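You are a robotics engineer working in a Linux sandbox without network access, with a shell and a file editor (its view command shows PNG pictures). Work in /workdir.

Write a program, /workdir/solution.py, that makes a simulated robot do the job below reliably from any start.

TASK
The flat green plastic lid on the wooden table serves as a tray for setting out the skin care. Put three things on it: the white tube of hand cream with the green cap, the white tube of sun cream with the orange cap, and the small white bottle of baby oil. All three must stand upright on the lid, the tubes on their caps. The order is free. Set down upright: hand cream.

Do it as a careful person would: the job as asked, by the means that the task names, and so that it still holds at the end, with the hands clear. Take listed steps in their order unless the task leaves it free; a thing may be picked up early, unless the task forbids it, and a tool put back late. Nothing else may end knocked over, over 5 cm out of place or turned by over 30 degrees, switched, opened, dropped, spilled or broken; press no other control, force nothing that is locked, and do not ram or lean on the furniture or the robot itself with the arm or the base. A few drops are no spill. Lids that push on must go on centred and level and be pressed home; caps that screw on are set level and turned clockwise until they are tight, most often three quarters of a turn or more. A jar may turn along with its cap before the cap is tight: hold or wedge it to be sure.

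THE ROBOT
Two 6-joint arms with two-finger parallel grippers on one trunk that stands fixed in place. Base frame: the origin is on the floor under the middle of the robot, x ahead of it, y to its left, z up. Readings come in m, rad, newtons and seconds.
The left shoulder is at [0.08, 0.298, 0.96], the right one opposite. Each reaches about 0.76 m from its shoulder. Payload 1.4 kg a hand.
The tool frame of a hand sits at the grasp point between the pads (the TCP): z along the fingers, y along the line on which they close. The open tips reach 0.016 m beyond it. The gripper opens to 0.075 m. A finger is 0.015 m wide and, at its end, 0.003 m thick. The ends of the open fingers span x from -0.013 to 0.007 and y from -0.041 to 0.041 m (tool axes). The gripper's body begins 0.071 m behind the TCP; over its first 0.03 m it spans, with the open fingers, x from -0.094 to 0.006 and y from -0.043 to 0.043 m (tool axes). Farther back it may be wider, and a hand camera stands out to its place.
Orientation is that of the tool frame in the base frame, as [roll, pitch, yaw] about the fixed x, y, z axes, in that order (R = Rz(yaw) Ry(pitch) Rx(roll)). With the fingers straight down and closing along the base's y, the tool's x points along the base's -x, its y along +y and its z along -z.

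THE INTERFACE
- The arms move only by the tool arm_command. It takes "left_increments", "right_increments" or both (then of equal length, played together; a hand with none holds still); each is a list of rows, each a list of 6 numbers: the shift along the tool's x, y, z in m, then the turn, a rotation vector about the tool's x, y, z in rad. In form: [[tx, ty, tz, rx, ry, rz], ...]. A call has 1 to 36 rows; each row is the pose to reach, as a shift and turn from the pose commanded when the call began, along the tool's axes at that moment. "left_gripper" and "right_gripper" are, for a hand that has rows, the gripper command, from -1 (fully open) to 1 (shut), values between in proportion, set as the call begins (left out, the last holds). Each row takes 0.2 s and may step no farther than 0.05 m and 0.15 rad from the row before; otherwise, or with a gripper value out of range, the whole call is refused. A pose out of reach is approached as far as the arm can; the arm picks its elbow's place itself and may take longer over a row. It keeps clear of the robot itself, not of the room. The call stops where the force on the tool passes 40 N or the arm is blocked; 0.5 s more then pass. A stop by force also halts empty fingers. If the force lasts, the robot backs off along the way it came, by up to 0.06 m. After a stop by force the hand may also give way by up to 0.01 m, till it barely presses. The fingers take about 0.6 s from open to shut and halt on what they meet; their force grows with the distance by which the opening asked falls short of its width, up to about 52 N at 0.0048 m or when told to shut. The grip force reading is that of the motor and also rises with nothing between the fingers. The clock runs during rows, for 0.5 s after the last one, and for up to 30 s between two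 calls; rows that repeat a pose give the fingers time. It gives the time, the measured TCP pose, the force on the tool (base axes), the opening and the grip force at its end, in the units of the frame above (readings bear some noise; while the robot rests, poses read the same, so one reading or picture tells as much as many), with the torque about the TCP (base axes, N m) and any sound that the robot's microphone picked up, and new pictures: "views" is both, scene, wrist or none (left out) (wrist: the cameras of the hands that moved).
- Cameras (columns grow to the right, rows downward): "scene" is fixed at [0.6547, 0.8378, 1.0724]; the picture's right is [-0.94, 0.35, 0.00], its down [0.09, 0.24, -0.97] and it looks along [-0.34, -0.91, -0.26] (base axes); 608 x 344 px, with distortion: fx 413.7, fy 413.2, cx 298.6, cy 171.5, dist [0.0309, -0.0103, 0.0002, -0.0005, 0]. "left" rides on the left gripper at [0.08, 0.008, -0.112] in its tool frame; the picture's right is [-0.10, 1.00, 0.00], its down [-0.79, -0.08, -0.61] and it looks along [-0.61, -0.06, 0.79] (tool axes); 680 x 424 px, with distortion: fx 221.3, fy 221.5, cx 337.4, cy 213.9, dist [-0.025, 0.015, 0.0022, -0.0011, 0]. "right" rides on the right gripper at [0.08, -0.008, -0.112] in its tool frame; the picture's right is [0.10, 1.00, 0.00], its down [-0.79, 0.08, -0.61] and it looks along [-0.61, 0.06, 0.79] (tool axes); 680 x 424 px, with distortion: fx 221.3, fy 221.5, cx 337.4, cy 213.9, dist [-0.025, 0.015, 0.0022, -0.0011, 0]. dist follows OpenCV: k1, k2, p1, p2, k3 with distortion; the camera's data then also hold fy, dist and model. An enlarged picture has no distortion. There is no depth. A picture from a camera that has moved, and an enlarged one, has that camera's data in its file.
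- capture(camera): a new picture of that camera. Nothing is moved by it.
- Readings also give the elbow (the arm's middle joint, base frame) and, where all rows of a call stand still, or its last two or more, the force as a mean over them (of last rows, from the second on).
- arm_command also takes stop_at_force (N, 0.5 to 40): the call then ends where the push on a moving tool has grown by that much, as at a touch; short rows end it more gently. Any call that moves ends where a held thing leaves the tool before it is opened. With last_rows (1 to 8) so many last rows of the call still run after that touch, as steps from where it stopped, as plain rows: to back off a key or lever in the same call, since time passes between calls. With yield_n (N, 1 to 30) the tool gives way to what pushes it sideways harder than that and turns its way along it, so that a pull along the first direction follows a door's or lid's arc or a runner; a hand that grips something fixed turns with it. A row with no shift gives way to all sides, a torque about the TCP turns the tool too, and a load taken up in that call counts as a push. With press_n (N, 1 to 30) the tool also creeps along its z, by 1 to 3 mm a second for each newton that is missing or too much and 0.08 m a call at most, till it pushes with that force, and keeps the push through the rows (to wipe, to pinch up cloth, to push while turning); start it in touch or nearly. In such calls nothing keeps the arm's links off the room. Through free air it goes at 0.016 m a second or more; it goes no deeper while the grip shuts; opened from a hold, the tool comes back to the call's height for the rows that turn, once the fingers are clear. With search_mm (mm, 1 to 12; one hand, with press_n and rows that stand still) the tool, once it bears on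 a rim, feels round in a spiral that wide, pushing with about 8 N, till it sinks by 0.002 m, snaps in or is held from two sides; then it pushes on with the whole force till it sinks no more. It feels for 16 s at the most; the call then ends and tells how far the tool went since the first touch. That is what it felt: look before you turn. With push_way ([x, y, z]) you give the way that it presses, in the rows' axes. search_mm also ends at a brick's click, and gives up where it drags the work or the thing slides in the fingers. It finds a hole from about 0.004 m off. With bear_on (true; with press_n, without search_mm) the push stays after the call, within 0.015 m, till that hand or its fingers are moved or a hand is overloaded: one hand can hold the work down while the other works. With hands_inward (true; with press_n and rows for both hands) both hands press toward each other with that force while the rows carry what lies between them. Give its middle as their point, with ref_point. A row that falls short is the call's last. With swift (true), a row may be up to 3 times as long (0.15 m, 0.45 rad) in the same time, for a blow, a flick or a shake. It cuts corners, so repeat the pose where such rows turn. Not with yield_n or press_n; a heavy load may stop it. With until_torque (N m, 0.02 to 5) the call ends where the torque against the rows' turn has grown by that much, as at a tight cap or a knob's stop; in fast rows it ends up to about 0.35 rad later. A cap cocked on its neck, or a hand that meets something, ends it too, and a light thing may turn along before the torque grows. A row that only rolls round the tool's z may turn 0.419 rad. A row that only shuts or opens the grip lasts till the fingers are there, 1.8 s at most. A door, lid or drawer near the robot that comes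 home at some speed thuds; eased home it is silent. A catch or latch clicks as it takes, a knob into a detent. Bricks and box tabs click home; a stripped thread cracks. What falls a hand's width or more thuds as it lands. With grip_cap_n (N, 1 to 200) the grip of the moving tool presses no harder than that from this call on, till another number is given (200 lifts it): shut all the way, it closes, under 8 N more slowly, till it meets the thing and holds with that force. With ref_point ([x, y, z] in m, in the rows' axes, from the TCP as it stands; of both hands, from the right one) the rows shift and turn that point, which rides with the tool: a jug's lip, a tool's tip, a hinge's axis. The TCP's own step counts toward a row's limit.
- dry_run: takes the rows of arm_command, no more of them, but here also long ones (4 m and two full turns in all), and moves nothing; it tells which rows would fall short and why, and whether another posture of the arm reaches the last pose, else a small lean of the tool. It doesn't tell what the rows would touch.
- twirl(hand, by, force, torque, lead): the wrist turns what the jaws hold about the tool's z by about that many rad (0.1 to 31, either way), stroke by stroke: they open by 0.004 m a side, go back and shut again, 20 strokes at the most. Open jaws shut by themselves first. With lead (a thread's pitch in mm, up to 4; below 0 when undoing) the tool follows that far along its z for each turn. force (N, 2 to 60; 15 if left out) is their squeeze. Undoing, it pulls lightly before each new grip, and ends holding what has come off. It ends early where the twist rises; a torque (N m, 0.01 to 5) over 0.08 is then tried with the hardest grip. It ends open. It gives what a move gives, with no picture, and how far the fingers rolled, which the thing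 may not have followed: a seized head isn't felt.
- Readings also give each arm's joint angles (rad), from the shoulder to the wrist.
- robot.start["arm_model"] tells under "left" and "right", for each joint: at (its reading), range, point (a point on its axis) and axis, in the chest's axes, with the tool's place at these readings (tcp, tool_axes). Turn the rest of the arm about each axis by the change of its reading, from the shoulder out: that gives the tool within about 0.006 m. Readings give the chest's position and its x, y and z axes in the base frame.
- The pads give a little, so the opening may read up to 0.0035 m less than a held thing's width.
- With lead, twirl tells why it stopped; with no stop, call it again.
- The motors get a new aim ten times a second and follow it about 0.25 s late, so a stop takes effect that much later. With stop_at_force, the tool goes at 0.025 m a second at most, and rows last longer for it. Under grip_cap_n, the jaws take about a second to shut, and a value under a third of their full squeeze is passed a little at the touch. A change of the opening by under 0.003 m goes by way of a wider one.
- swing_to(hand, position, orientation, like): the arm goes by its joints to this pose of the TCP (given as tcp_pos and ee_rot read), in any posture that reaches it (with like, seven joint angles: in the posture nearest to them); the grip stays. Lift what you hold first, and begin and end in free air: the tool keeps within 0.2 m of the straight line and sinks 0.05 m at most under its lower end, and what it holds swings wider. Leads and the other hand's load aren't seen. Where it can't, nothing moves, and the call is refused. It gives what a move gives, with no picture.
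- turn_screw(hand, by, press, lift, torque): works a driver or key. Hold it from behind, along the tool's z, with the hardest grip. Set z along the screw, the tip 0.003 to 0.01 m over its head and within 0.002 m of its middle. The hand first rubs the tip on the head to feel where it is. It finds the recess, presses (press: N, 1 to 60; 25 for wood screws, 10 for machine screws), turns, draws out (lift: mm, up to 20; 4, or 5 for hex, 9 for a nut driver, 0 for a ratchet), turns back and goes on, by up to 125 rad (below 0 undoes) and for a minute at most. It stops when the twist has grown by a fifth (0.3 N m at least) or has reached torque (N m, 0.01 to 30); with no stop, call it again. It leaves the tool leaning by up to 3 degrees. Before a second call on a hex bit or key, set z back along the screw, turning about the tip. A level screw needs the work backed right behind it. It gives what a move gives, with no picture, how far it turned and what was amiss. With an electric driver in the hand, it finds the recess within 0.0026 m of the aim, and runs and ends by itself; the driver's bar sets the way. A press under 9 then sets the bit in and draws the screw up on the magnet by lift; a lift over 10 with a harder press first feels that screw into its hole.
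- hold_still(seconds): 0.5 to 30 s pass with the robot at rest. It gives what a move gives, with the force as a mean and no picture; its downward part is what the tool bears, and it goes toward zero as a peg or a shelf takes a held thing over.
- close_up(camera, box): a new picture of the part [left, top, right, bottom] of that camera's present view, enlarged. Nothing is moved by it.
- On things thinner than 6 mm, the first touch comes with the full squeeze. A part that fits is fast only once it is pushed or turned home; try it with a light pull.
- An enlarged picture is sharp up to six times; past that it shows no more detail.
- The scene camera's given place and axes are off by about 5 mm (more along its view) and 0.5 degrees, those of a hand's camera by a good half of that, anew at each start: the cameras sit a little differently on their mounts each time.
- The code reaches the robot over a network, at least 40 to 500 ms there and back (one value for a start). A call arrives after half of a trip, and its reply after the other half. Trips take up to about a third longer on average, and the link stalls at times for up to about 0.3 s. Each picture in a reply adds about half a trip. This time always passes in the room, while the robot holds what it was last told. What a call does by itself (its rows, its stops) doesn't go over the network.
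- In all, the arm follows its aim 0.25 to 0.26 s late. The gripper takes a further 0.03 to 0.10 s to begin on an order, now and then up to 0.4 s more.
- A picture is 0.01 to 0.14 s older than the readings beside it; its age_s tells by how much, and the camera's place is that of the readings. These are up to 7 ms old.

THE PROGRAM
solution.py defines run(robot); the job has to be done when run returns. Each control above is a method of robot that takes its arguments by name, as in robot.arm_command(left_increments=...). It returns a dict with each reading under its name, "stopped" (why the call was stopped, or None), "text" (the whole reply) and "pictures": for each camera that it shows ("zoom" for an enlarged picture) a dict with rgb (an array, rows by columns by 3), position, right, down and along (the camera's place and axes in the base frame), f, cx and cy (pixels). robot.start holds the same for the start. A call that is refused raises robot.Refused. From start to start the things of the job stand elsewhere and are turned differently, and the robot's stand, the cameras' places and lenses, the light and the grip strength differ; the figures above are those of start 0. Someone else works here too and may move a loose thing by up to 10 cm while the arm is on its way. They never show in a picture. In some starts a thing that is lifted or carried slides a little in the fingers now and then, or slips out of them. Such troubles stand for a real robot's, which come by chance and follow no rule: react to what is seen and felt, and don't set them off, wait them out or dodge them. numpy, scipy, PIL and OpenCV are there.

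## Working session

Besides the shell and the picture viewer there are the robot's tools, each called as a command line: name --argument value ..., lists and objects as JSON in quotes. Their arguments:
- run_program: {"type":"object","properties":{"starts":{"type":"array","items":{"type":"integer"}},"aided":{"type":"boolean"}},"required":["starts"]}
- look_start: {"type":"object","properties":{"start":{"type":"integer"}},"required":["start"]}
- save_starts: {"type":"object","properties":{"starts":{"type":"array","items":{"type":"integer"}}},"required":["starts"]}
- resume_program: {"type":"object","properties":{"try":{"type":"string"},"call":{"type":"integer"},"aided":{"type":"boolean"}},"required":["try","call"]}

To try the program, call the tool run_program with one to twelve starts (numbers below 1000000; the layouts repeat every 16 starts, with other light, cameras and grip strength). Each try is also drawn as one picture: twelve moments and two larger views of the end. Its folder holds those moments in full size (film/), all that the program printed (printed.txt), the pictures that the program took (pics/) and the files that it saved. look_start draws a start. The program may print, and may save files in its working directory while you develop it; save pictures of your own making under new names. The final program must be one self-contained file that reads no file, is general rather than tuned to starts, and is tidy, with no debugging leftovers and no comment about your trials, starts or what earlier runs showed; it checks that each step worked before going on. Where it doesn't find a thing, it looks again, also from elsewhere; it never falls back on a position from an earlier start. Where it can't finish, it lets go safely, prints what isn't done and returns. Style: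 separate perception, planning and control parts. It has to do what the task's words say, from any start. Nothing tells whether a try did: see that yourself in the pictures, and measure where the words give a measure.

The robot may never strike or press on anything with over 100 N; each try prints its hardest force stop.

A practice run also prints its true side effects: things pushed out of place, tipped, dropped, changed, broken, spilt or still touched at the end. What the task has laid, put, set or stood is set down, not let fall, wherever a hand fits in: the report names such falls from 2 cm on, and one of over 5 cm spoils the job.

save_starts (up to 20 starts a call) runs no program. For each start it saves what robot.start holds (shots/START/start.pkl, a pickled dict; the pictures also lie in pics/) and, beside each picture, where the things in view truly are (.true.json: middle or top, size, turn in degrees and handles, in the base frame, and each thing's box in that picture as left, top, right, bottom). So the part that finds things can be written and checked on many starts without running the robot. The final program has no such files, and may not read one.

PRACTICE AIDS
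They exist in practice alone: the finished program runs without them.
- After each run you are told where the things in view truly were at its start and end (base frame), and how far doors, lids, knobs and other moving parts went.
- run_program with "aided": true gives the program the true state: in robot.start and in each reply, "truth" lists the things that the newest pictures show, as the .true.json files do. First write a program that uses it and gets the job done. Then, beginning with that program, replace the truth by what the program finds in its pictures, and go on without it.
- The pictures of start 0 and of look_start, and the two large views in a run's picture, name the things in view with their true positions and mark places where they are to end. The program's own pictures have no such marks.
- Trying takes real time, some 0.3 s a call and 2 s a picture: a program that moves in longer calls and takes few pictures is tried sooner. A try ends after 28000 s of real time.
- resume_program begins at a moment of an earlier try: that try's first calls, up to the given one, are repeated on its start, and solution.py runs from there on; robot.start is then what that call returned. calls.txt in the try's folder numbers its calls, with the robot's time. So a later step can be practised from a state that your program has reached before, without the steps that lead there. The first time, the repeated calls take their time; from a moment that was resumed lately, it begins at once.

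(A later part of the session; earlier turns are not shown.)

View /workdir/runs/033_start1027/film.png

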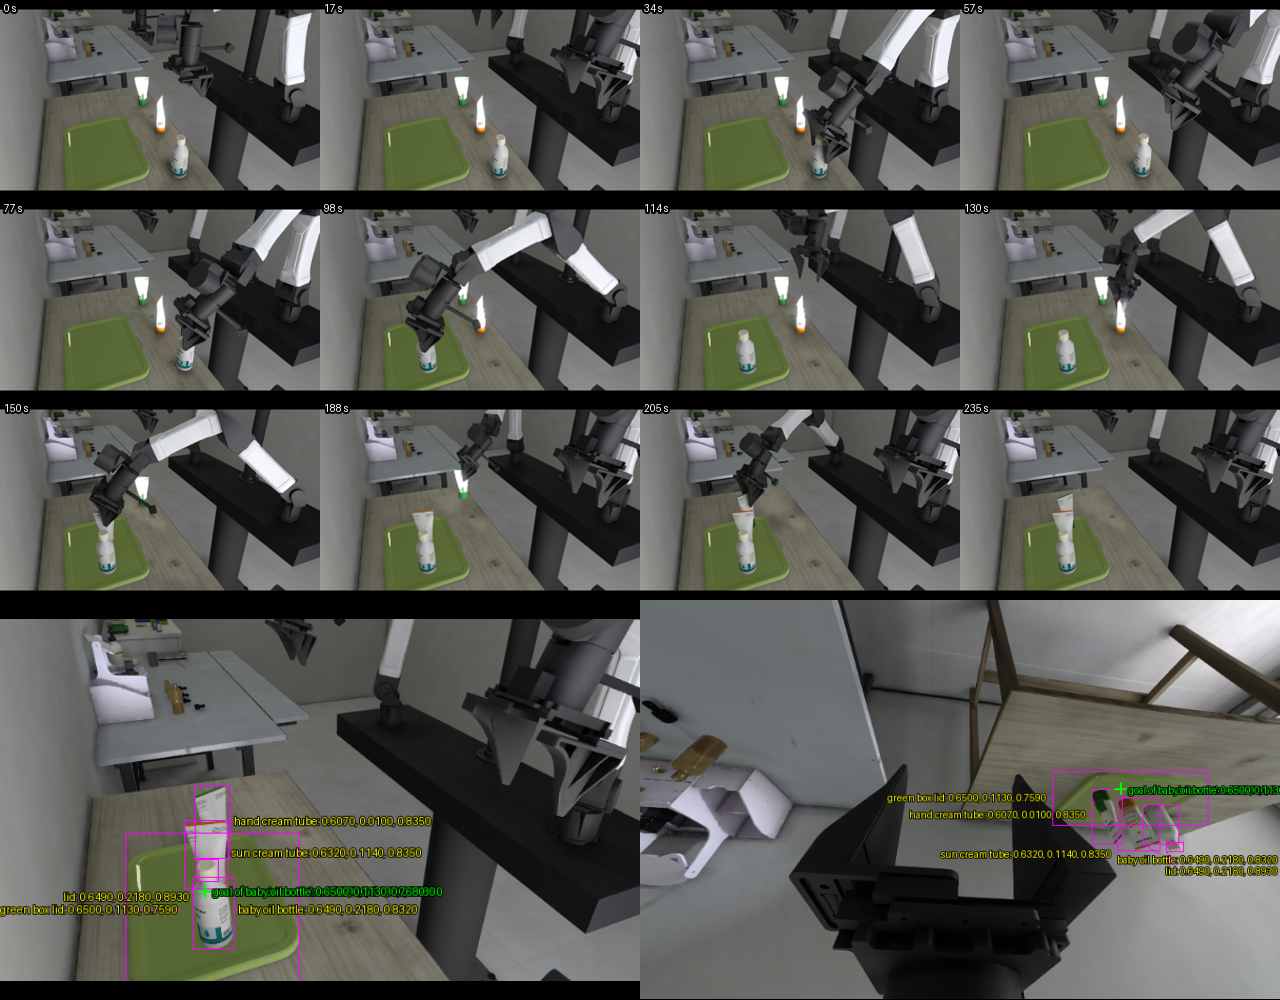

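View /workdir/runs/033_start1035/film.png

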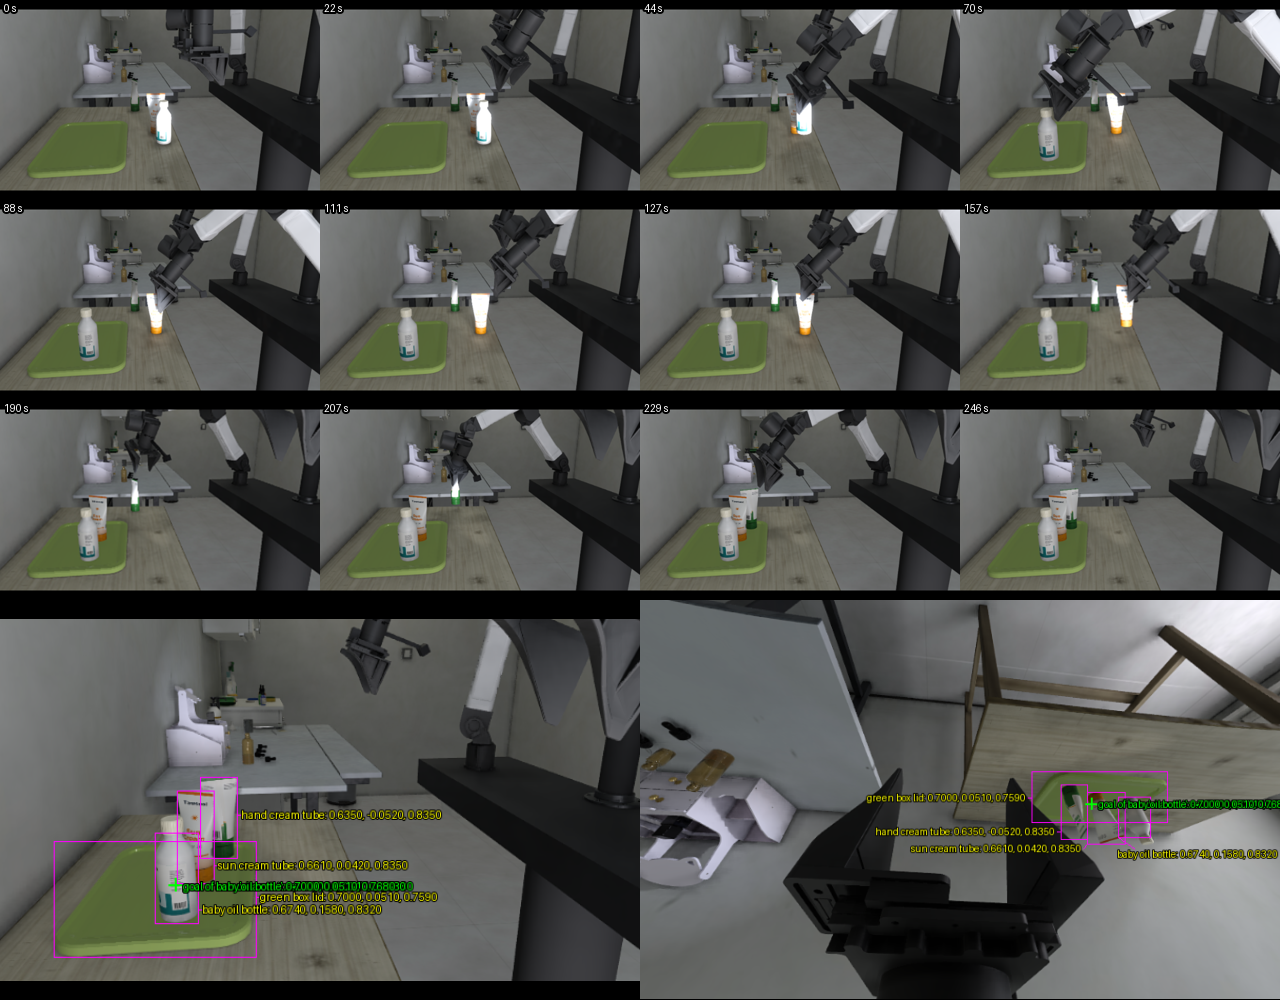

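```bash
cd /workdir; awk '{printf "%s:%s:%s  ", $1,$2,substr($4,1,3)} END{print ""}' runs/033_start1027/calls.txt; cat dev/sheet.py; ls runs/033_start1027/pics | grep png | tr '\n' ' '
```

```text
1:7.1:arm  2:9.3:arm  3:9.7:cap  4:10.4:cap  5:13.9:arm  6:16.4:arm  7:16.7:cap  8:17.4:cap  9:21.9:arm  10:23.9:arm  11:24.2:cap  12:25.1:cap  13:26.6:dry  14:28.5:arm  15:28.9:cap  16:29.7:cap  17:33.4:arm  18:33.8:cap  19:34.6:cap  20:39.6:arm  21:41.1:arm  22:43.2:arm  23:43.6:cap  24:44.3:cap  25:47.9:arm  26:50.7:arm  27:51.1:cap  28:51.7:cap  29:53.9:arm  30:56.4:arm  31:56.7:cap  32:57.5:cap  33:59.0:dry  34:60.8:arm  35:61.1:cap  36:61.8:cap  37:65.9:arm  38:66.3:cap  39:67.2:cap  40:72.0:arm  41:73.6:arm  42:75.0:arm  43:76.3:arm  44:76.6:cap  45:77.4:cap  46:80.1:arm  47:82.2:arm  48:83.7:arm  49:85.1:arm  50:86.4:arm  51:87.9:arm  52:89.3:arm  53:91.7:arm  54:92.0:cap  55:92.7:cap  56:95.0:arm  57:96.3:arm  58:97.8:arm  59:98.2:cap  60:98.8:cap  61:101.4:arm  62:104.0:arm  63:106.8:arm  64:107.2:cap  65:107.8:cap  66:109.9:arm  67:113.5:arm  68:113.9:cap  69:114.6:cap  70:116.2:dry  71:117.8:arm  72:118.2:cap  73:118.9:cap  74:122.8:arm  75:123.2:cap  76:123.8:cap  77:129.8:arm  78:131.3:arm  79:133.2:arm  80:133.5:cap  81:134.2:cap  82:137.5:arm  83:139.2:arm  84:140.7:arm  85:142.0:arm  86:143.5:arm  87:145.7:arm  88:146.0:cap  89:146.8:cap  90:149.8:arm  91:150.1:cap  92:150.8:cap  93:153.1:arm  94:155.2:arm  95:158.0:arm  96:158.4:cap  97:159.1:cap  98:161.4:arm  99:165.1:arm  100:167.9:arm  101:168.3:cap  102:169.0:cap  103:170.9:dry  104:172.5:arm  105:172.8:cap  106:173.5:cap  107:177.4:arm  108:177.8:cap  109:178.6:cap  110:184.5:arm  111:186.2:arm  112:187.6:arm  113:188.1:cap  114:188.8:cap  115:191.6:arm  116:193.1:arm  117:194.5:arm  118:195.8:arm  119:197.3:arm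  120:199.0:arm  121:201.4:arm  122:201.7:cap  123:202.4:cap  124:204.8:arm  125:205.1:cap  126:205.8:cap  127:208.7:arm  128:210.8:arm  129:213.9:arm  130:214.3:cap  131:214.9:cap  132:217.6:arm  133:221.3:arm  134:223.6:arm  135:223.9:cap  136:224.6:cap  137:228.1:arm  138:230.5:arm  139:230.8:cap  140:231.6:cap  141:234.9:arm  
import sys, cv2, numpy as np, glob
def sheet(ims,cols,out,scale=1.0):
    H=max(i.shape[0] for i in ims); W=max(i.shape[1] for i in ims)
    ims=[cv2.copyMakeBorder(i,0,H-i.shape[0],0,W-i.shape[1],0) for i in ims]
    while len(ims)%cols: ims.append(np.zeros_like(ims[0]))
    M=np.vstack([np.hstack(ims[i:i+cols]) for i in range(0,len(ims),cols)])
    if scale!=1: M=cv2.resize(M,None,fx=scale,fy=scale,interpolation=cv2.INTER_AREA)
    cv2.imwrite(out,M)
if __name__=='__main__':
    run=sys.argv[1]; cols=int(sys.argv[2]); scale=float(sys.argv[3]); ims=[]
    for n in sys.argv[4:]:
        for f in sorted(glob.glob(f'{run}/pics/{n}*.png')):
            im=cv2.imread(f); cv2.putText(im,f.split('/')[-1][:-4],(5,20),0,0.6,(0,0,255),2); ims.append(im)
    sheet(ims,cols,'dev/z.png',scale)
000_left.png 000_right.png 000_scene.png 004_scene.png 005_left.png 009_scene.png 010_right.png 014_scene.png 015_left.png 018_scene.png 019_left.png 021_scene.png 022_left.png 027_scene.png 028_left.png 032_scene.png 033_left.png 037_scene.png 038_left.png 041_scene.png 042_left.png 044_scene.png 045_left.png 051_scene.png 052_left.png 063_scene.png 064_left.png 069_scene.png 070_left.png 075_scene.png 076_left.png 080_scene.png 081_left.png 084_scene.png 085_left.png 087_scene.png 088_left.png 093_scene.png 094_left.png 102_scene.png 103_left.png 105_scene.png 106_left.png 110_scene.png 111_left.png 116_scene.png 117_right.png 120_scene.png 121_right.png 123_scene.png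 124_right.png 129_scene.png 130_right.png 139_scene.png 140_right.png 142_scene.png 143_right.png 147_scene.png 148_right.png 152_scene.png 153_left.png 156_scene.png 157_right.png 
```

run_program --starts '[1036,1037,1038,1039,1040,1041,1042,1043,1044,1045,1046,1047]'

```text
start 1036: the program ran to its end; ended at 171 s after 130 calls; force stops 0; side effects: none; picture: runs/034_start1036/film.png
truly, at the start (base frame, m): hand cream tube middle [0.507, -0.125, 0.822], turned 118.0 degrees; green box lid middle [0.691, 0.12, 0.759], turned -90.0 degrees; sun cream tube middle [0.504, 0.052, 0.822], turned 7.0 degrees; baby oil bottle middle [0.489, 0.3, 0.818], turned 76.0 degrees; lid middle [0.489, 0.3, 0.879], turned 76.0 degrees
truly, at the end (base frame, m): hand cream tube middle [0.629, 0.012, 0.835], turned 157.0 degrees; green box lid middle [0.691, 0.12, 0.759], turned -90.0 degrees; sun cream tube middle [0.652, 0.118, 0.835], turned -20.0 degrees; baby oil bottle middle [0.671, 0.223, 0.832], turned 68.0 degrees; lid middle [0.671, 0.223, 0.893], turned 68.0 degrees

start 1037: the program ran to its end; ended at 191 s after 132 calls; force stops 0; side effects: none; picture: runs/034_start1037/film.png
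truly, at the start (base frame, m): hand cream tube middle [0.461, -0.151, 0.822], turned -38.0 degrees; green box lid middle [0.65, 0.098, 0.759], turned -90.0 degrees; sun cream tube middle [0.477, -0.014, 0.822], turned 116.0 degrees; baby oil bottle middle [0.458, 0.098, 0.818], turned -6.0 degrees; lid middle [0.458, 0.098, 0.879], turned -6.0 degrees; clamp light button middle [0.303, 0.523, 0.846], slid to -0.0 (shut 0.0, open 0.003)
truly, at the end (base frame, m): hand cream tube middle [0.602, -0.004, 0.835], turned -32.0 degrees; green box lid middle [0.65, 0.098, 0.759], turned -90.0 degrees; sun cream tube middle [0.631, 0.095, 0.835], turned 157.0 degrees; baby oil bottle middle [0.651, 0.204, 0.832], turned 24.0 degrees; lid middle [0.651, 0.204, 0.893], turned 24.0 degrees
truly, parts that move: clamp light button slides from 0 (shut) to 3 (open) mm: -0 at the start, -0 to -0 on the way, -0 at the end

start 1038: the program ran to its end; ended at 239 s after 176 calls; force stops 0; side effects: none; picture: runs/034_start1038/film.png
truly, at the start (base frame, m): hand cream tube middle [0.46, -0.147, 0.822], turned -5.0 degrees; green box lid middle [0.65, 0.02, 0.759], turned -90.0 degrees; sun cream tube middle [0.443, 0.036, 0.822], turned 49.0 degrees; baby oil bottle middle [0.448, 0.163, 0.818], turned 154.0 degrees; lid middle [0.448, 0.163, 0.879], turned 154.0 degrees
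truly, at the end (base frame, m): hand cream tube middle [0.633, -0.083, 0.835], turned 23.0 degrees; green box lid middle [0.65, 0.02, 0.759], turned -90.0 degrees; sun cream tube middle [0.615, 0.015, 0.835], turned -19.0 degrees; baby oil bottle middle [0.658, 0.124, 0.832], turned 121.0 degrees; clamp light button middle [0.303, 0.573, 0.846], slid to -0.0 (shut 0.0, open 0.003); lid middle [0.658, 0.124, 0.893], turned 121.0 degrees
truly, parts that move: clamp light button slides from 0 (shut) to 3 (open) mm: -0 at the start, -0 to -0 on the way, -0 at the end
Trying again: what the left hand holds has slid in its fingers.
Trying again: what the left hand holds has slid in its fingers.

start 1039: the program ran to its end; ended at 406 s after 240 calls; force stops 0; side effects: none; picture: runs/034_start1039/film.png
truly, at the start (base frame, m): hand cream tube middle [0.46, -0.052, 0.822], turned 82.0 degrees; green box lid middle [0.65, 0.108, 0.759], turned -90.0 degrees; sun cream tube middle [0.425, 0.032, 0.822], turned -143.0 degrees; baby oil bottle middle [0.435, 0.205, 0.818], turned 69.0 degrees; lid middle [0.435, 0.205, 0.879], turned 69.0 degrees; clamp light button middle [0.303, 0.573, 0.846], slid to -0.0 (shut 0.0, open 0.003)
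truly, at the end (base frame, m): hand cream tube middle [0.603, 0.005, 0.835], turned 37.0 degrees; green box lid middle [0.65, 0.108, 0.759], turned -90.0 degrees; sun cream tube middle [0.63, 0.105, 0.835], turned 168.0 degrees; baby oil bottle middle [0.659, 0.212, 0.832], turned 74.0 degrees; lid middle [0.659, 0.212, 0.893], turned 74.0 degrees
truly, parts that move: clamp light button slides from 0 (shut) to 3 (open) mm: -0 at the start, -0 to -0 on the way, -0 at the end
Trying again: what the right hand holds has slid in its fingers.
Trying again: what the left hand holds has slid in its fingers.
Trying again: what the left hand holds has slid in its fingers.
Trying again: what the left hand holds has slid in its fingers.
Trying again: what the left hand holds has slid in its fingers.

start 1040: the program ran to its end; ended at 199 s after 126 calls; force stops 0; side effects: none; picture: runs/034_start1040/film.png
truly, at the start (base frame, m): hand cream tube middle [0.489, -0.029, 0.822], turned -13.0 degrees; green box lid middle [0.6, 0.228, 0.759], turned -90.0 degrees; sun cream tube middle [0.358, 0.105, 0.822], turned 57.0 degrees; baby oil bottle middle [0.346, 0.356, 0.818], turned -167.0 degrees; lid middle [0.346, 0.356, 0.879], turned -167.0 degrees; clamp light button middle [0.253, 0.573, 0.846], slid to -0.0 (shut 0.0, open 0.003)
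truly, at the end (base frame, m): hand cream tube middle [0.601, 0.125, 0.835], turned -18.0 degrees; green box lid middle [0.6, 0.228, 0.759], turned -90.0 degrees; sun cream tube middle [0.615, 0.226, 0.835], turned 2.0 degrees; baby oil bottle middle [0.599, 0.335, 0.832], turned -151.0 degrees; lid middle [0.599, 0.335, 0.893], turned -151.0 degrees
truly, parts that move: clamp light button slides from 0 (shut) to 3 (open) mm: -0 at the start, -0 to -0 on the way, -0 at the end

start 1041: the program ran to its end; ended at 185 s after 130 calls; force stops 0; side effects: none; picture: runs/034_start1041/film.png
truly, at the start (base frame, m): hand cream tube middle [0.539, -0.168, 0.822], turned 155.0 degrees; green box lid middle [0.65, 0.133, 0.759], turned -90.0 degrees; sun cream tube middle [0.459, 0.127, 0.822], turned 167.0 degrees; baby oil bottle middle [0.388, 0.264, 0.818], turned -134.0 degrees; lid middle [0.388, 0.264, 0.879], turned -134.0 degrees; clamp light button middle [0.303, 0.523, 0.846], slid to -0.0 (shut 0.0, open 0.003)
truly, at the end (base frame, m): hand cream tube middle [0.605, 0.034, 0.835], turned -154.0 degrees; green box lid middle [0.65, 0.133, 0.759], turned -90.0 degrees; sun cream tube middle [0.636, 0.13, 0.835], turned 161.0 degrees; baby oil bottle middle [0.651, 0.238, 0.832], turned -122.0 degrees; lid middle [0.651, 0.238, 0.893], turned -122.0 degrees
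truly, parts that move: clamp light button slides from 0 (shut) to 3 (open) mm: -0 at the start, -0 to -0 on the way, -0 at the end

start 1042: the program ran to its end; ended at 178 s after 129 calls; force stops 0; side effects: none; picture: runs/034_start1042/film.png
truly, at the start (base frame, m): hand cream tube middle [0.639, -0.046, 0.822], turned 99.0 degrees; green box lid middle [0.7, 0.205, 0.759], turned -90.0 degrees; sun cream tube middle [0.459, 0.159, 0.822], turned -69.0 degrees; baby oil bottle middle [0.472, 0.291, 0.818], turned 129.0 degrees; lid middle [0.472, 0.291, 0.879], turned 129.0 degrees; clamp light button middle [0.353, 0.523, 0.846], slid to -0.0 (shut 0.0, open 0.003)
truly, at the end (base frame, m): hand cream tube middle [0.659, 0.098, 0.835], turned 158.0 degrees; green box lid middle [0.7, 0.205, 0.759], turned -90.0 degrees; sun cream tube middle [0.663, 0.201, 0.835], turned -14.0 degrees; baby oil bottle middle [0.656, 0.312, 0.832], turned 132.0 degrees; clamp light button middle [0.353, 0.523, 0.846], slid to -0.0 (shut 0.0, open 0.003); lid middle [0.656, 0.312, 0.893], turned 132.0 degrees
truly, parts that move: clamp light button slides from 0 (shut) to 3 (open) mm: -0 at the start, -0 to -0 on the way, -0 at the end

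start 1043: the program ran to its end; ended at 205 s after 124 calls; force stops 0; side effects: none; picture: runs/034_start1043/film.png
truly, at the start (base frame, m): hand cream tube middle [0.424, -0.137, 0.822], turned -15.0 degrees; green box lid middle [0.65, 0.113, 0.759], turned -90.0 degrees; sun cream tube middle [0.427, 0.083, 0.822], turned 50.0 degrees; baby oil bottle middle [0.454, 0.3, 0.818], turned 116.0 degrees; lid middle [0.454, 0.3, 0.879], turned 116.0 degrees; clamp light button middle [0.303, 0.523, 0.846], slid to -0.0 (shut 0.0, open 0.003)
truly, at the end (base frame, m): hand cream tube middle [0.607, 0.009, 0.835], turned 24.0 degrees; green box lid middle [0.65, 0.113, 0.759], turned -90.0 degrees; sun cream tube middle [0.615, 0.113, 0.835], turned -13.0 degrees; baby oil bottle middle [0.652, 0.216, 0.832], turned 106.0 degrees; clamp light button middle [0.303, 0.523, 0.846], slid to -0.0 (shut 0.0, open 0.003); lid middle [0.652, 0.216, 0.893], turned 106.0 degrees
truly, parts that move: clamp light button slides from 0 (shut) to 3 (open) mm: -0 at the start, -0 to -0 on the way, -0 at the end

start 1044: the program ran to its end; ended at 197 s after 131 calls; force stops 0; side effects: none; picture: runs/034_start1044/film.png
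truly, at the start (base frame, m): hand cream tube middle [0.455, -0.144, 0.822], turned -153.0 degrees; green box lid middle [0.604, 0.07, 0.759], turned -90.0 degrees; sun cream tube middle [0.393, -0.046, 0.822], turned 75.0 degrees; baby oil bottle middle [0.392, 0.04, 0.818], turned -130.0 degrees; lid middle [0.392, 0.04, 0.879], turned -130.0 degrees
truly, at the end (base frame, m): hand cream tube middle [0.604, -0.035, 0.835], turned -153.0 degrees; green box lid middle [0.604, 0.07, 0.759], turned -90.0 degrees; sun cream tube middle [0.584, 0.07, 0.835], turned 151.0 degrees; baby oil bottle middle [0.608, 0.175, 0.832], turned -81.0 degrees; lid middle [0.608, 0.175, 0.893], turned -81.0 degrees
truly, parts that move: clamp light button slides from 0 (shut) to 3 (open) mm: -0 at the start, -0 to -0 on the way, -0 at the end

start 1045: the program ran to its end; ended at 176 s after 118 calls; force stops 0; side effects: none; picture: runs/034_start1045/film.png
truly, at the start (base frame, m): hand cream tube middle [0.39, -0.255, 0.822], turned -24.0 degrees; green box lid middle [0.65, -0.071, 0.759], turned -90.0 degrees; sun cream tube middle [0.432, -0.164, 0.822], turned 15.0 degrees; baby oil bottle middle [0.414, 0.021, 0.818], turned -71.0 degrees; lid middle [0.414, 0.021, 0.879], turned -71.0 degrees
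truly, at the end (base frame, m): hand cream tube middle [0.643, -0.174, 0.835], turned 8.0 degrees; green box lid middle [0.65, -0.071, 0.759], turned -90.0 degrees; sun cream tube middle [0.615, -0.067, 0.835], turned 23.0 degrees; baby oil bottle middle [0.6, 0.038, 0.832], turned -58.0 degrees
truly, parts that move: clamp light button slides from 0 (shut) to 3 (open) mm: -0 at the start, -0 to -0 on the way, -0 at the end

start 1046: the program ran to its end; ended at 174 s after 127 calls; force stops 0; side effects: none; picture: runs/034_start1046/film.png
truly, at the start (base frame, m): hand cream tube middle [0.386, -0.015, 0.822], turned 66.0 degrees; green box lid middle [0.6, 0.232, 0.759], turned -90.0 degrees; sun cream tube middle [0.422, 0.136, 0.822], turned 76.0 degrees; baby oil bottle middle [0.406, 0.411, 0.818], turned -108.0 degrees; lid middle [0.406, 0.411, 0.879], turned -108.0 degrees; clamp light button middle [0.253, 0.623, 0.846], slid to -0.0 (shut 0.0, open 0.003)
truly, at the end (base frame, m): hand cream tube middle [0.589, 0.129, 0.835], turned 158.0 degrees; green box lid middle [0.6, 0.232, 0.759], turned -90.0 degrees; sun cream tube middle [0.607, 0.232, 0.835], turned 169.0 degrees; baby oil bottle middle [0.601, 0.336, 0.832], turned -122.0 degrees; lid middle [0.601, 0.336, 0.893], turned -122.0 degrees
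truly, parts that move: clamp light button slides from 0 (shut) to 3 (open) mm: -0 at the start, -0 to -0 on the way, -0 at the end

start 1047: the program ran to its end; ended at 201 s after 124 calls; force stops 0; side effects: none; picture: runs/034_start1047/film.png
truly, at the start (base frame, m): hand cream tube middle [0.476, -0.141, 0.822], turned 150.0 degrees; green box lid middle [0.65, 0.027, 0.759], turned -90.0 degrees; sun cream tube middle [0.43, 0.017, 0.822], turned -147.0 degrees; baby oil bottle middle [0.473, 0.105, 0.818], turned 14.0 degrees; lid middle [0.473, 0.105, 0.879], turned 14.0 degrees
truly, at the end (base frame, m): hand cream tube middle [0.631, -0.078, 0.835], turned -163.0 degrees; green box lid middle [0.65, 0.027, 0.759], turned -90.0 degrees; sun cream tube middle [0.613, 0.02, 0.835], turned 161.0 degrees; baby oil bottle middle [0.661, 0.129, 0.832], turned 47.0 degrees
truly, parts that move: clamp light button slides from 0 (shut) to 3 (open) mm: -0 at the start, -0 to -0 on the way, -0 at the end
```

run_program --starts '[1048,1049,1050,1051,1052,1053,1054,1055,1056,1057,1058,1059]'

```text
start 1048: the program ran to its end; ended at 187 s after 133 calls; force stops 0; side effects: none; picture: runs/035_start1048/film.png
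truly, at the start (base frame, m): hand cream tube middle [0.504, -0.143, 0.822], turned 2.0 degrees; green box lid middle [0.712, 0.12, 0.759], turned -90.0 degrees; sun cream tube middle [0.436, 0.134, 0.822], turned 90.0 degrees; baby oil bottle middle [0.405, 0.215, 0.818], turned -178.0 degrees; lid middle [0.405, 0.215, 0.879], turned -178.0 degrees
truly, at the end (base frame, m): hand cream tube middle [0.645, 0.018, 0.835], turned 33.0 degrees; green box lid middle [0.712, 0.12, 0.759], turned -90.0 degrees; sun cream tube middle [0.674, 0.117, 0.835], turned 158.0 degrees; baby oil bottle middle [0.667, 0.224, 0.832], turned -162.0 degrees; lid middle [0.667, 0.224, 0.893], turned -162.0 degrees
Trying again: the hand cream or its neighbours aren't as they were.

start 1049: the program ran to its end; ended at 200 s after 122 calls; force stops 0; side effects: none; picture: runs/035_start1049/film.png
truly, at the start (base frame, m): hand cream tube middle [0.413, -0.227, 0.822], turned 27.0 degrees; green box lid middle [0.65, -0.023, 0.759], turned -90.0 degrees; sun cream tube middle [0.394, -0.064, 0.822], turned -116.0 degrees; baby oil bottle middle [0.406, 0.051, 0.818], turned -3.0 degrees; lid middle [0.406, 0.051, 0.879], turned -3.0 degrees
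truly, at the end (base frame, m): hand cream tube middle [0.66, -0.126, 0.835], turned 14.0 degrees; green box lid middle [0.65, -0.023, 0.759], turned -90.0 degrees; sun cream tube middle [0.613, -0.019, 0.835], turned -154.0 degrees; baby oil bottle middle [0.629, 0.085, 0.832], turned 13.0 degrees
truly, parts that move: clamp light button slides from 0 (shut) to 3 (open) mm: -0 at the start, -0 to -0 on the way, -0 at the end

start 1050: the program ran to its end; ended at 191 s after 119 calls; force stops 0; side effects: none; picture: runs/035_start1050/film.png
truly, at the start (base frame, m): hand cream tube middle [0.456, -0.26, 0.822], turned -60.0 degrees; green box lid middle [0.6, 0.02, 0.759], turned -90.0 degrees; sun cream tube middle [0.413, 0.003, 0.822], turned -178.0 degrees; baby oil bottle middle [0.393, 0.104, 0.818], turned -17.0 degrees; lid middle [0.393, 0.104, 0.879], turned -17.0 degrees
truly, at the end (base frame, m): hand cream tube middle [0.579, -0.084, 0.835], turned 18.0 degrees; green box lid middle [0.6, 0.02, 0.759], turned -90.0 degrees; sun cream tube middle [0.58, 0.018, 0.835], turned 158.0 degrees; baby oil bottle middle [0.602, 0.122, 0.832], turned -5.0 degrees; lid middle [0.602, 0.122, 0.893], turned -5.0 degrees
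truly, parts that move: clamp light button slides from 0 (shut) to 3 (open) mm: -0 at the start, -0 to -0 on the way, -0 at the end

start 1051: the program ran to its end; ended at 196 s after 133 calls; force stops 0; side effects: none; picture: runs/035_start1051/film.png
truly, at the start (base frame, m): hand cream tube middle [0.549, -0.281, 0.822], turned -66.0 degrees; green box lid middle [0.7, 0.051, 0.759], turned -90.0 degrees; sun cream tube middle [0.478, -0.026, 0.822], turned 179.0 degrees; baby oil bottle middle [0.462, 0.056, 0.818], turned 79.0 degrees; lid middle [0.462, 0.056, 0.879], turned 79.0 degrees; clamp light button middle [0.353, 0.523, 0.846], slid to -0.0 (shut 0.0, open 0.003)
truly, at the end (base frame, m): hand cream tube middle [0.631, -0.052, 0.835], turned 18.0 degrees; green box lid middle [0.7, 0.051, 0.759], turned -90.0 degrees; sun cream tube middle [0.662, 0.045, 0.835], turned 163.0 degrees; baby oil bottle middle [0.677, 0.158, 0.832], turned 109.0 degrees
truly, parts that move: clamp light button slides from 0 (shut) to 3 (open) mm: -0 at the start, -0 to -0 on the way, -0 at the end

start 1052: the program ran to its end; ended at 162 s after 125 calls; force stops 0; side effects: none; picture: runs/035_start1052/film.png
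truly, at the start (base frame, m): hand cream tube middle [0.507, -0.125, 0.822], turned 118.0 degrees; green box lid middle [0.691, 0.12, 0.759], turned -90.0 degrees; sun cream tube middle [0.504, 0.052, 0.822], turned 7.0 degrees; baby oil bottle middle [0.489, 0.3, 0.818], turned 76.0 degrees; lid middle [0.489, 0.3, 0.879], turned 76.0 degrees
truly, at the end (base frame, m): hand cream tube middle [0.627, 0.014, 0.835], turned 149.0 degrees; green box lid middle [0.691, 0.12, 0.759], turned -90.0 degrees; sun cream tube middle [0.648, 0.117, 0.835], turned -13.0 degrees; baby oil bottle middle [0.673, 0.222, 0.832], turned 68.0 degrees; lid middle [0.673, 0.222, 0.893], turned 68.0 degrees

start 1053: the program ran to its end; ended at 191 s after 129 calls; force stops 0; side effects: none; picture: runs/035_start1053/film.png
truly, at the start (base frame, m): hand cream tube middle [0.461, -0.151, 0.822], turned -38.0 degrees; green box lid middle [0.65, 0.098, 0.759], turned -90.0 degrees; sun cream tube middle [0.477, -0.014, 0.822], turned 116.0 degrees; baby oil bottle middle [0.458, 0.098, 0.818], turned -6.0 degrees; lid middle [0.458, 0.098, 0.879], turned -6.0 degrees
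truly, at the end (base frame, m): hand cream tube middle [0.608, -0.009, 0.835], turned -32.0 degrees; green box lid middle [0.65, 0.098, 0.759], turned -90.0 degrees; sun cream tube middle [0.638, 0.096, 0.835], turned 162.0 degrees; baby oil bottle middle [0.655, 0.202, 0.832], turned 22.0 degrees; lid middle [0.655, 0.202, 0.893], turned 22.0 degrees
truly, parts that move: clamp light button slides from 0 (shut) to 3 (open) mm: -0 at the start, -0 to -0 on the way, -0 at the end

start 1054: the program ran to its end; ended at 205 s after 150 calls; force stops 0; side effects: none; picture: runs/035_start1054/film.png
truly, at the start (base frame, m): hand cream tube middle [0.46, -0.147, 0.822], turned -5.0 degrees; green box lid middle [0.65, 0.02, 0.759], turned -90.0 degrees; sun cream tube middle [0.443, 0.036, 0.822], turned 49.0 degrees; baby oil bottle middle [0.448, 0.163, 0.818], turned 154.0 degrees; lid middle [0.448, 0.163, 0.879], turned 154.0 degrees; clamp light button middle [0.303, 0.573, 0.846], slid to -0.0 (shut 0.0, open 0.003)
truly, at the end (base frame, m): hand cream tube middle [0.636, -0.082, 0.835], turned 20.0 degrees; green box lid middle [0.65, 0.02, 0.759], turned -90.0 degrees; sun cream tube middle [0.59, 0.022, 0.835], turned 39.0 degrees; baby oil bottle middle [0.652, 0.126, 0.832], turned 157.0 degrees
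truly, parts that move: clamp light button slides from 0 (shut) to 3 (open) mm: -0 at the start, -0 to -0 on the way, -0 at the end
Trying again: what the right hand holds has slid in its fingers.

start 1055: the program ran to its end; ended at 202 s after 118 calls; force stops 0; side effects: none; picture: runs/035_start1055/film.png
truly, at the start (base frame, m): hand cream tube middle [0.46, -0.052, 0.822], turned 82.0 degrees; green box lid middle [0.65, 0.108, 0.759], turned -90.0 degrees; sun cream tube middle [0.425, 0.032, 0.822], turned -143.0 degrees; baby oil bottle middle [0.435, 0.205, 0.818], turned 69.0 degrees; lid middle [0.435, 0.205, 0.879], turned 69.0 degrees; clamp light button middle [0.303, 0.573, 0.846], slid to -0.0 (shut 0.0, open 0.003)
truly, at the end (base frame, m): hand cream tube middle [0.603, 0.003, 0.835], turned 37.0 degrees; green box lid middle [0.65, 0.108, 0.759], turned -90.0 degrees; sun cream tube middle [0.618, 0.107, 0.835], turned 168.0 degrees; baby oil bottle middle [0.651, 0.215, 0.832], turned 74.0 degrees; lid middle [0.651, 0.215, 0.893], turned 74.0 degrees
truly, parts that move: clamp light button slides from 0 (shut) to 3 (open) mm: -0 at the start, -0 to -0 on the way, -0 at the end

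start 1056: the program ran to its end; ended at 228 s after 153 calls; force stops 0; side effects: none; picture: runs/035_start1056/film.png
truly, at the start (base frame, m): hand cream tube middle [0.489, -0.029, 0.822], turned -13.0 degrees; green box lid middle [0.6, 0.228, 0.759], turned -90.0 degrees; sun cream tube middle [0.358, 0.105, 0.822], turned 57.0 degrees; baby oil bottle middle [0.346, 0.356, 0.818], turned -167.0 degrees; lid middle [0.346, 0.356, 0.879], turned -167.0 degrees; clamp light button middle [0.253, 0.573, 0.846], slid to -0.0 (shut 0.0, open 0.003)
truly, at the end (base frame, m): hand cream tube middle [0.608, 0.121, 0.835], turned -17.0 degrees; green box lid middle [0.6, 0.228, 0.759], turned -90.0 degrees; sun cream tube middle [0.612, 0.227, 0.835], turned -1.0 degrees; baby oil bottle middle [0.603, 0.334, 0.832], turned 144.0 degrees; clamp light button middle [0.253, 0.573, 0.846], slid to -0.0 (shut 0.0, open 0.003); lid middle [0.603, 0.334, 0.893], turned 144.0 degrees
truly, parts that move: clamp light button slides from 0 (shut) to 3 (open) mm: -0 at the start, -0 to -0 on the way, -0 at the end
Trying again: what the left hand holds has slid in its fingers.

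start 1057: the program ran to its end; ended at 173 s after 127 calls; force stops 0; side effects: none; picture: runs/035_start1057/film.png
truly, at the start (base frame, m): hand cream tube middle [0.539, -0.168, 0.822], turned 155.0 degrees; green box lid middle [0.65, 0.133, 0.759], turned -90.0 degrees; sun cream tube middle [0.459, 0.127, 0.822], turned 167.0 degrees; baby oil bottle middle [0.388, 0.264, 0.818], turned -134.0 degrees; lid middle [0.388, 0.264, 0.879], turned -134.0 degrees
truly, at the end (base frame, m): hand cream tube middle [0.607, 0.026, 0.835], turned -155.0 degrees; green box lid middle [0.65, 0.133, 0.759], turned -90.0 degrees; sun cream tube middle [0.635, 0.128, 0.835], turned 166.0 degrees; baby oil bottle middle [0.653, 0.236, 0.832], turned -122.0 degrees; lid middle [0.653, 0.236, 0.893], turned -122.0 degrees

start 1058: the program ran to its end; ended at 221 s after 150 calls; force stops 0; side effects: none; picture: runs/035_start1058/film.png
truly, at the start (base frame, m): hand cream tube middle [0.639, -0.046, 0.822], turned 99.0 degrees; green box lid middle [0.7, 0.205, 0.759], turned -90.0 degrees; sun cream tube middle [0.459, 0.159, 0.822], turned -69.0 degrees; baby oil bottle middle [0.472, 0.291, 0.818], turned 129.0 degrees; lid middle [0.472, 0.291, 0.879], turned 129.0 degrees; clamp light button middle [0.353, 0.523, 0.846], slid to -0.0 (shut 0.0, open 0.003)
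truly, at the end (base frame, m): hand cream tube middle [0.656, 0.099, 0.835], turned 157.0 degrees; green box lid middle [0.7, 0.205, 0.759], turned -90.0 degrees; sun cream tube middle [0.664, 0.203, 0.835], turned -13.0 degrees; baby oil bottle middle [0.68, 0.311, 0.832], turned 135.0 degrees; clamp light button middle [0.353, 0.523, 0.846], slid to -0.0 (shut 0.0, open 0.003); lid middle [0.68, 0.311, 0.893], turned 135.0 degrees
truly, parts that move: clamp light button slides from 0 (shut) to 3 (open) mm: -0 at the start, -0 to -0 on the way, -0 at the end
Trying again: what the left hand holds has slid in its fingers.

start 1059: the program ran to its end; ended at 188 s after 119 calls; force stops 0; side effects: none; picture: runs/035_start1059/film.png
truly, at the start (base frame, m): hand cream tube middle [0.424, -0.137, 0.822], turned -15.0 degrees; green box lid middle [0.65, 0.113, 0.759], turned -90.0 degrees; sun cream tube middle [0.427, 0.083, 0.822], turned 50.0 degrees; baby oil bottle middle [0.454, 0.3, 0.818], turned 116.0 degrees; lid middle [0.454, 0.3, 0.879], turned 116.0 degrees; clamp light button middle [0.303, 0.523, 0.846], slid to -0.0 (shut 0.0, open 0.003)
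truly, at the end (base frame, m): hand cream tube middle [0.609, 0.008, 0.835], turned -21.0 degrees; green box lid middle [0.65, 0.113, 0.759], turned -90.0 degrees; sun cream tube middle [0.635, 0.114, 0.835], turned -11.0 degrees; baby oil bottle middle [0.652, 0.218, 0.832], turned 107.0 degrees; lid middle [0.652, 0.218, 0.893], turned 107.0 degrees
truly, parts that move: clamp light button slides from 0 (shut) to 3 (open) mm: -0 at the start, -0 to -0 on the way, -0 at the end
```

```bash
cd /workdir; python3 - <<'E'
import cv2, numpy as np, glob
ims=[]
for s in range(1048,1060):
    im=cv2.imread(f'runs/035_start{s}/film.png')[619:981,:640].copy()
    cv2.putText(im,str(s),(10,30),0,1,(0,0,255),2); ims.append(cv2.resize(im,None,fx=.8,fy=.8,interpolation=cv2.INTER_AREA))
cv2.imwrite('dev/ends.png',np.vstack([np.hstack(ims[i:i+3]) for i in range(0,12,3)]))
E
for d in runs/03[345]_*; do [ -s $d/printed.txt ] && echo "$d: $(sort $d/printed.txt | uniq -c | tr '\n' ';')"; done; md5sum solution.py runs/035_start1059/solution.py; grep -nE "open\(|pickle|imwrite|truth|/workdir|/tmp" solution.py
```

```text
runs/033_start1027:       1 Trying again: the left hand fell short: stopped in row 4 (left hand): the held thing left the tool; the commanded pose is now the measured one.;
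runs/033_start1035:       2 Trying again: what the left hand holds has slid in its fingers.;
runs/034_start1038:       2 Trying again: what the left hand holds has slid in its fingers.;
runs/034_start1039:       4 Trying again: what the left hand holds has slid in its fingers.;      1 Trying again: what the right hand holds has slid in its fingers.;
runs/035_start1048:       1 Trying again: the hand cream or its neighbours aren't as they were.;
runs/035_start1054:       1 Trying again: what the right hand holds has slid in its fingers.;
runs/035_start1056:       1 Trying again: what the left hand holds has slid in its fingers.;
runs/035_start1058:       1 Trying again: what the left hand holds has slid in its fingers.;
466425be9390108240ad71b52d28980a  solution.py
466425be9390108240ad71b52d28980a  runs/035_start1059/solution.py
1315:    def open(self, gap):
1511:        hand.open(grasp.gap)
```

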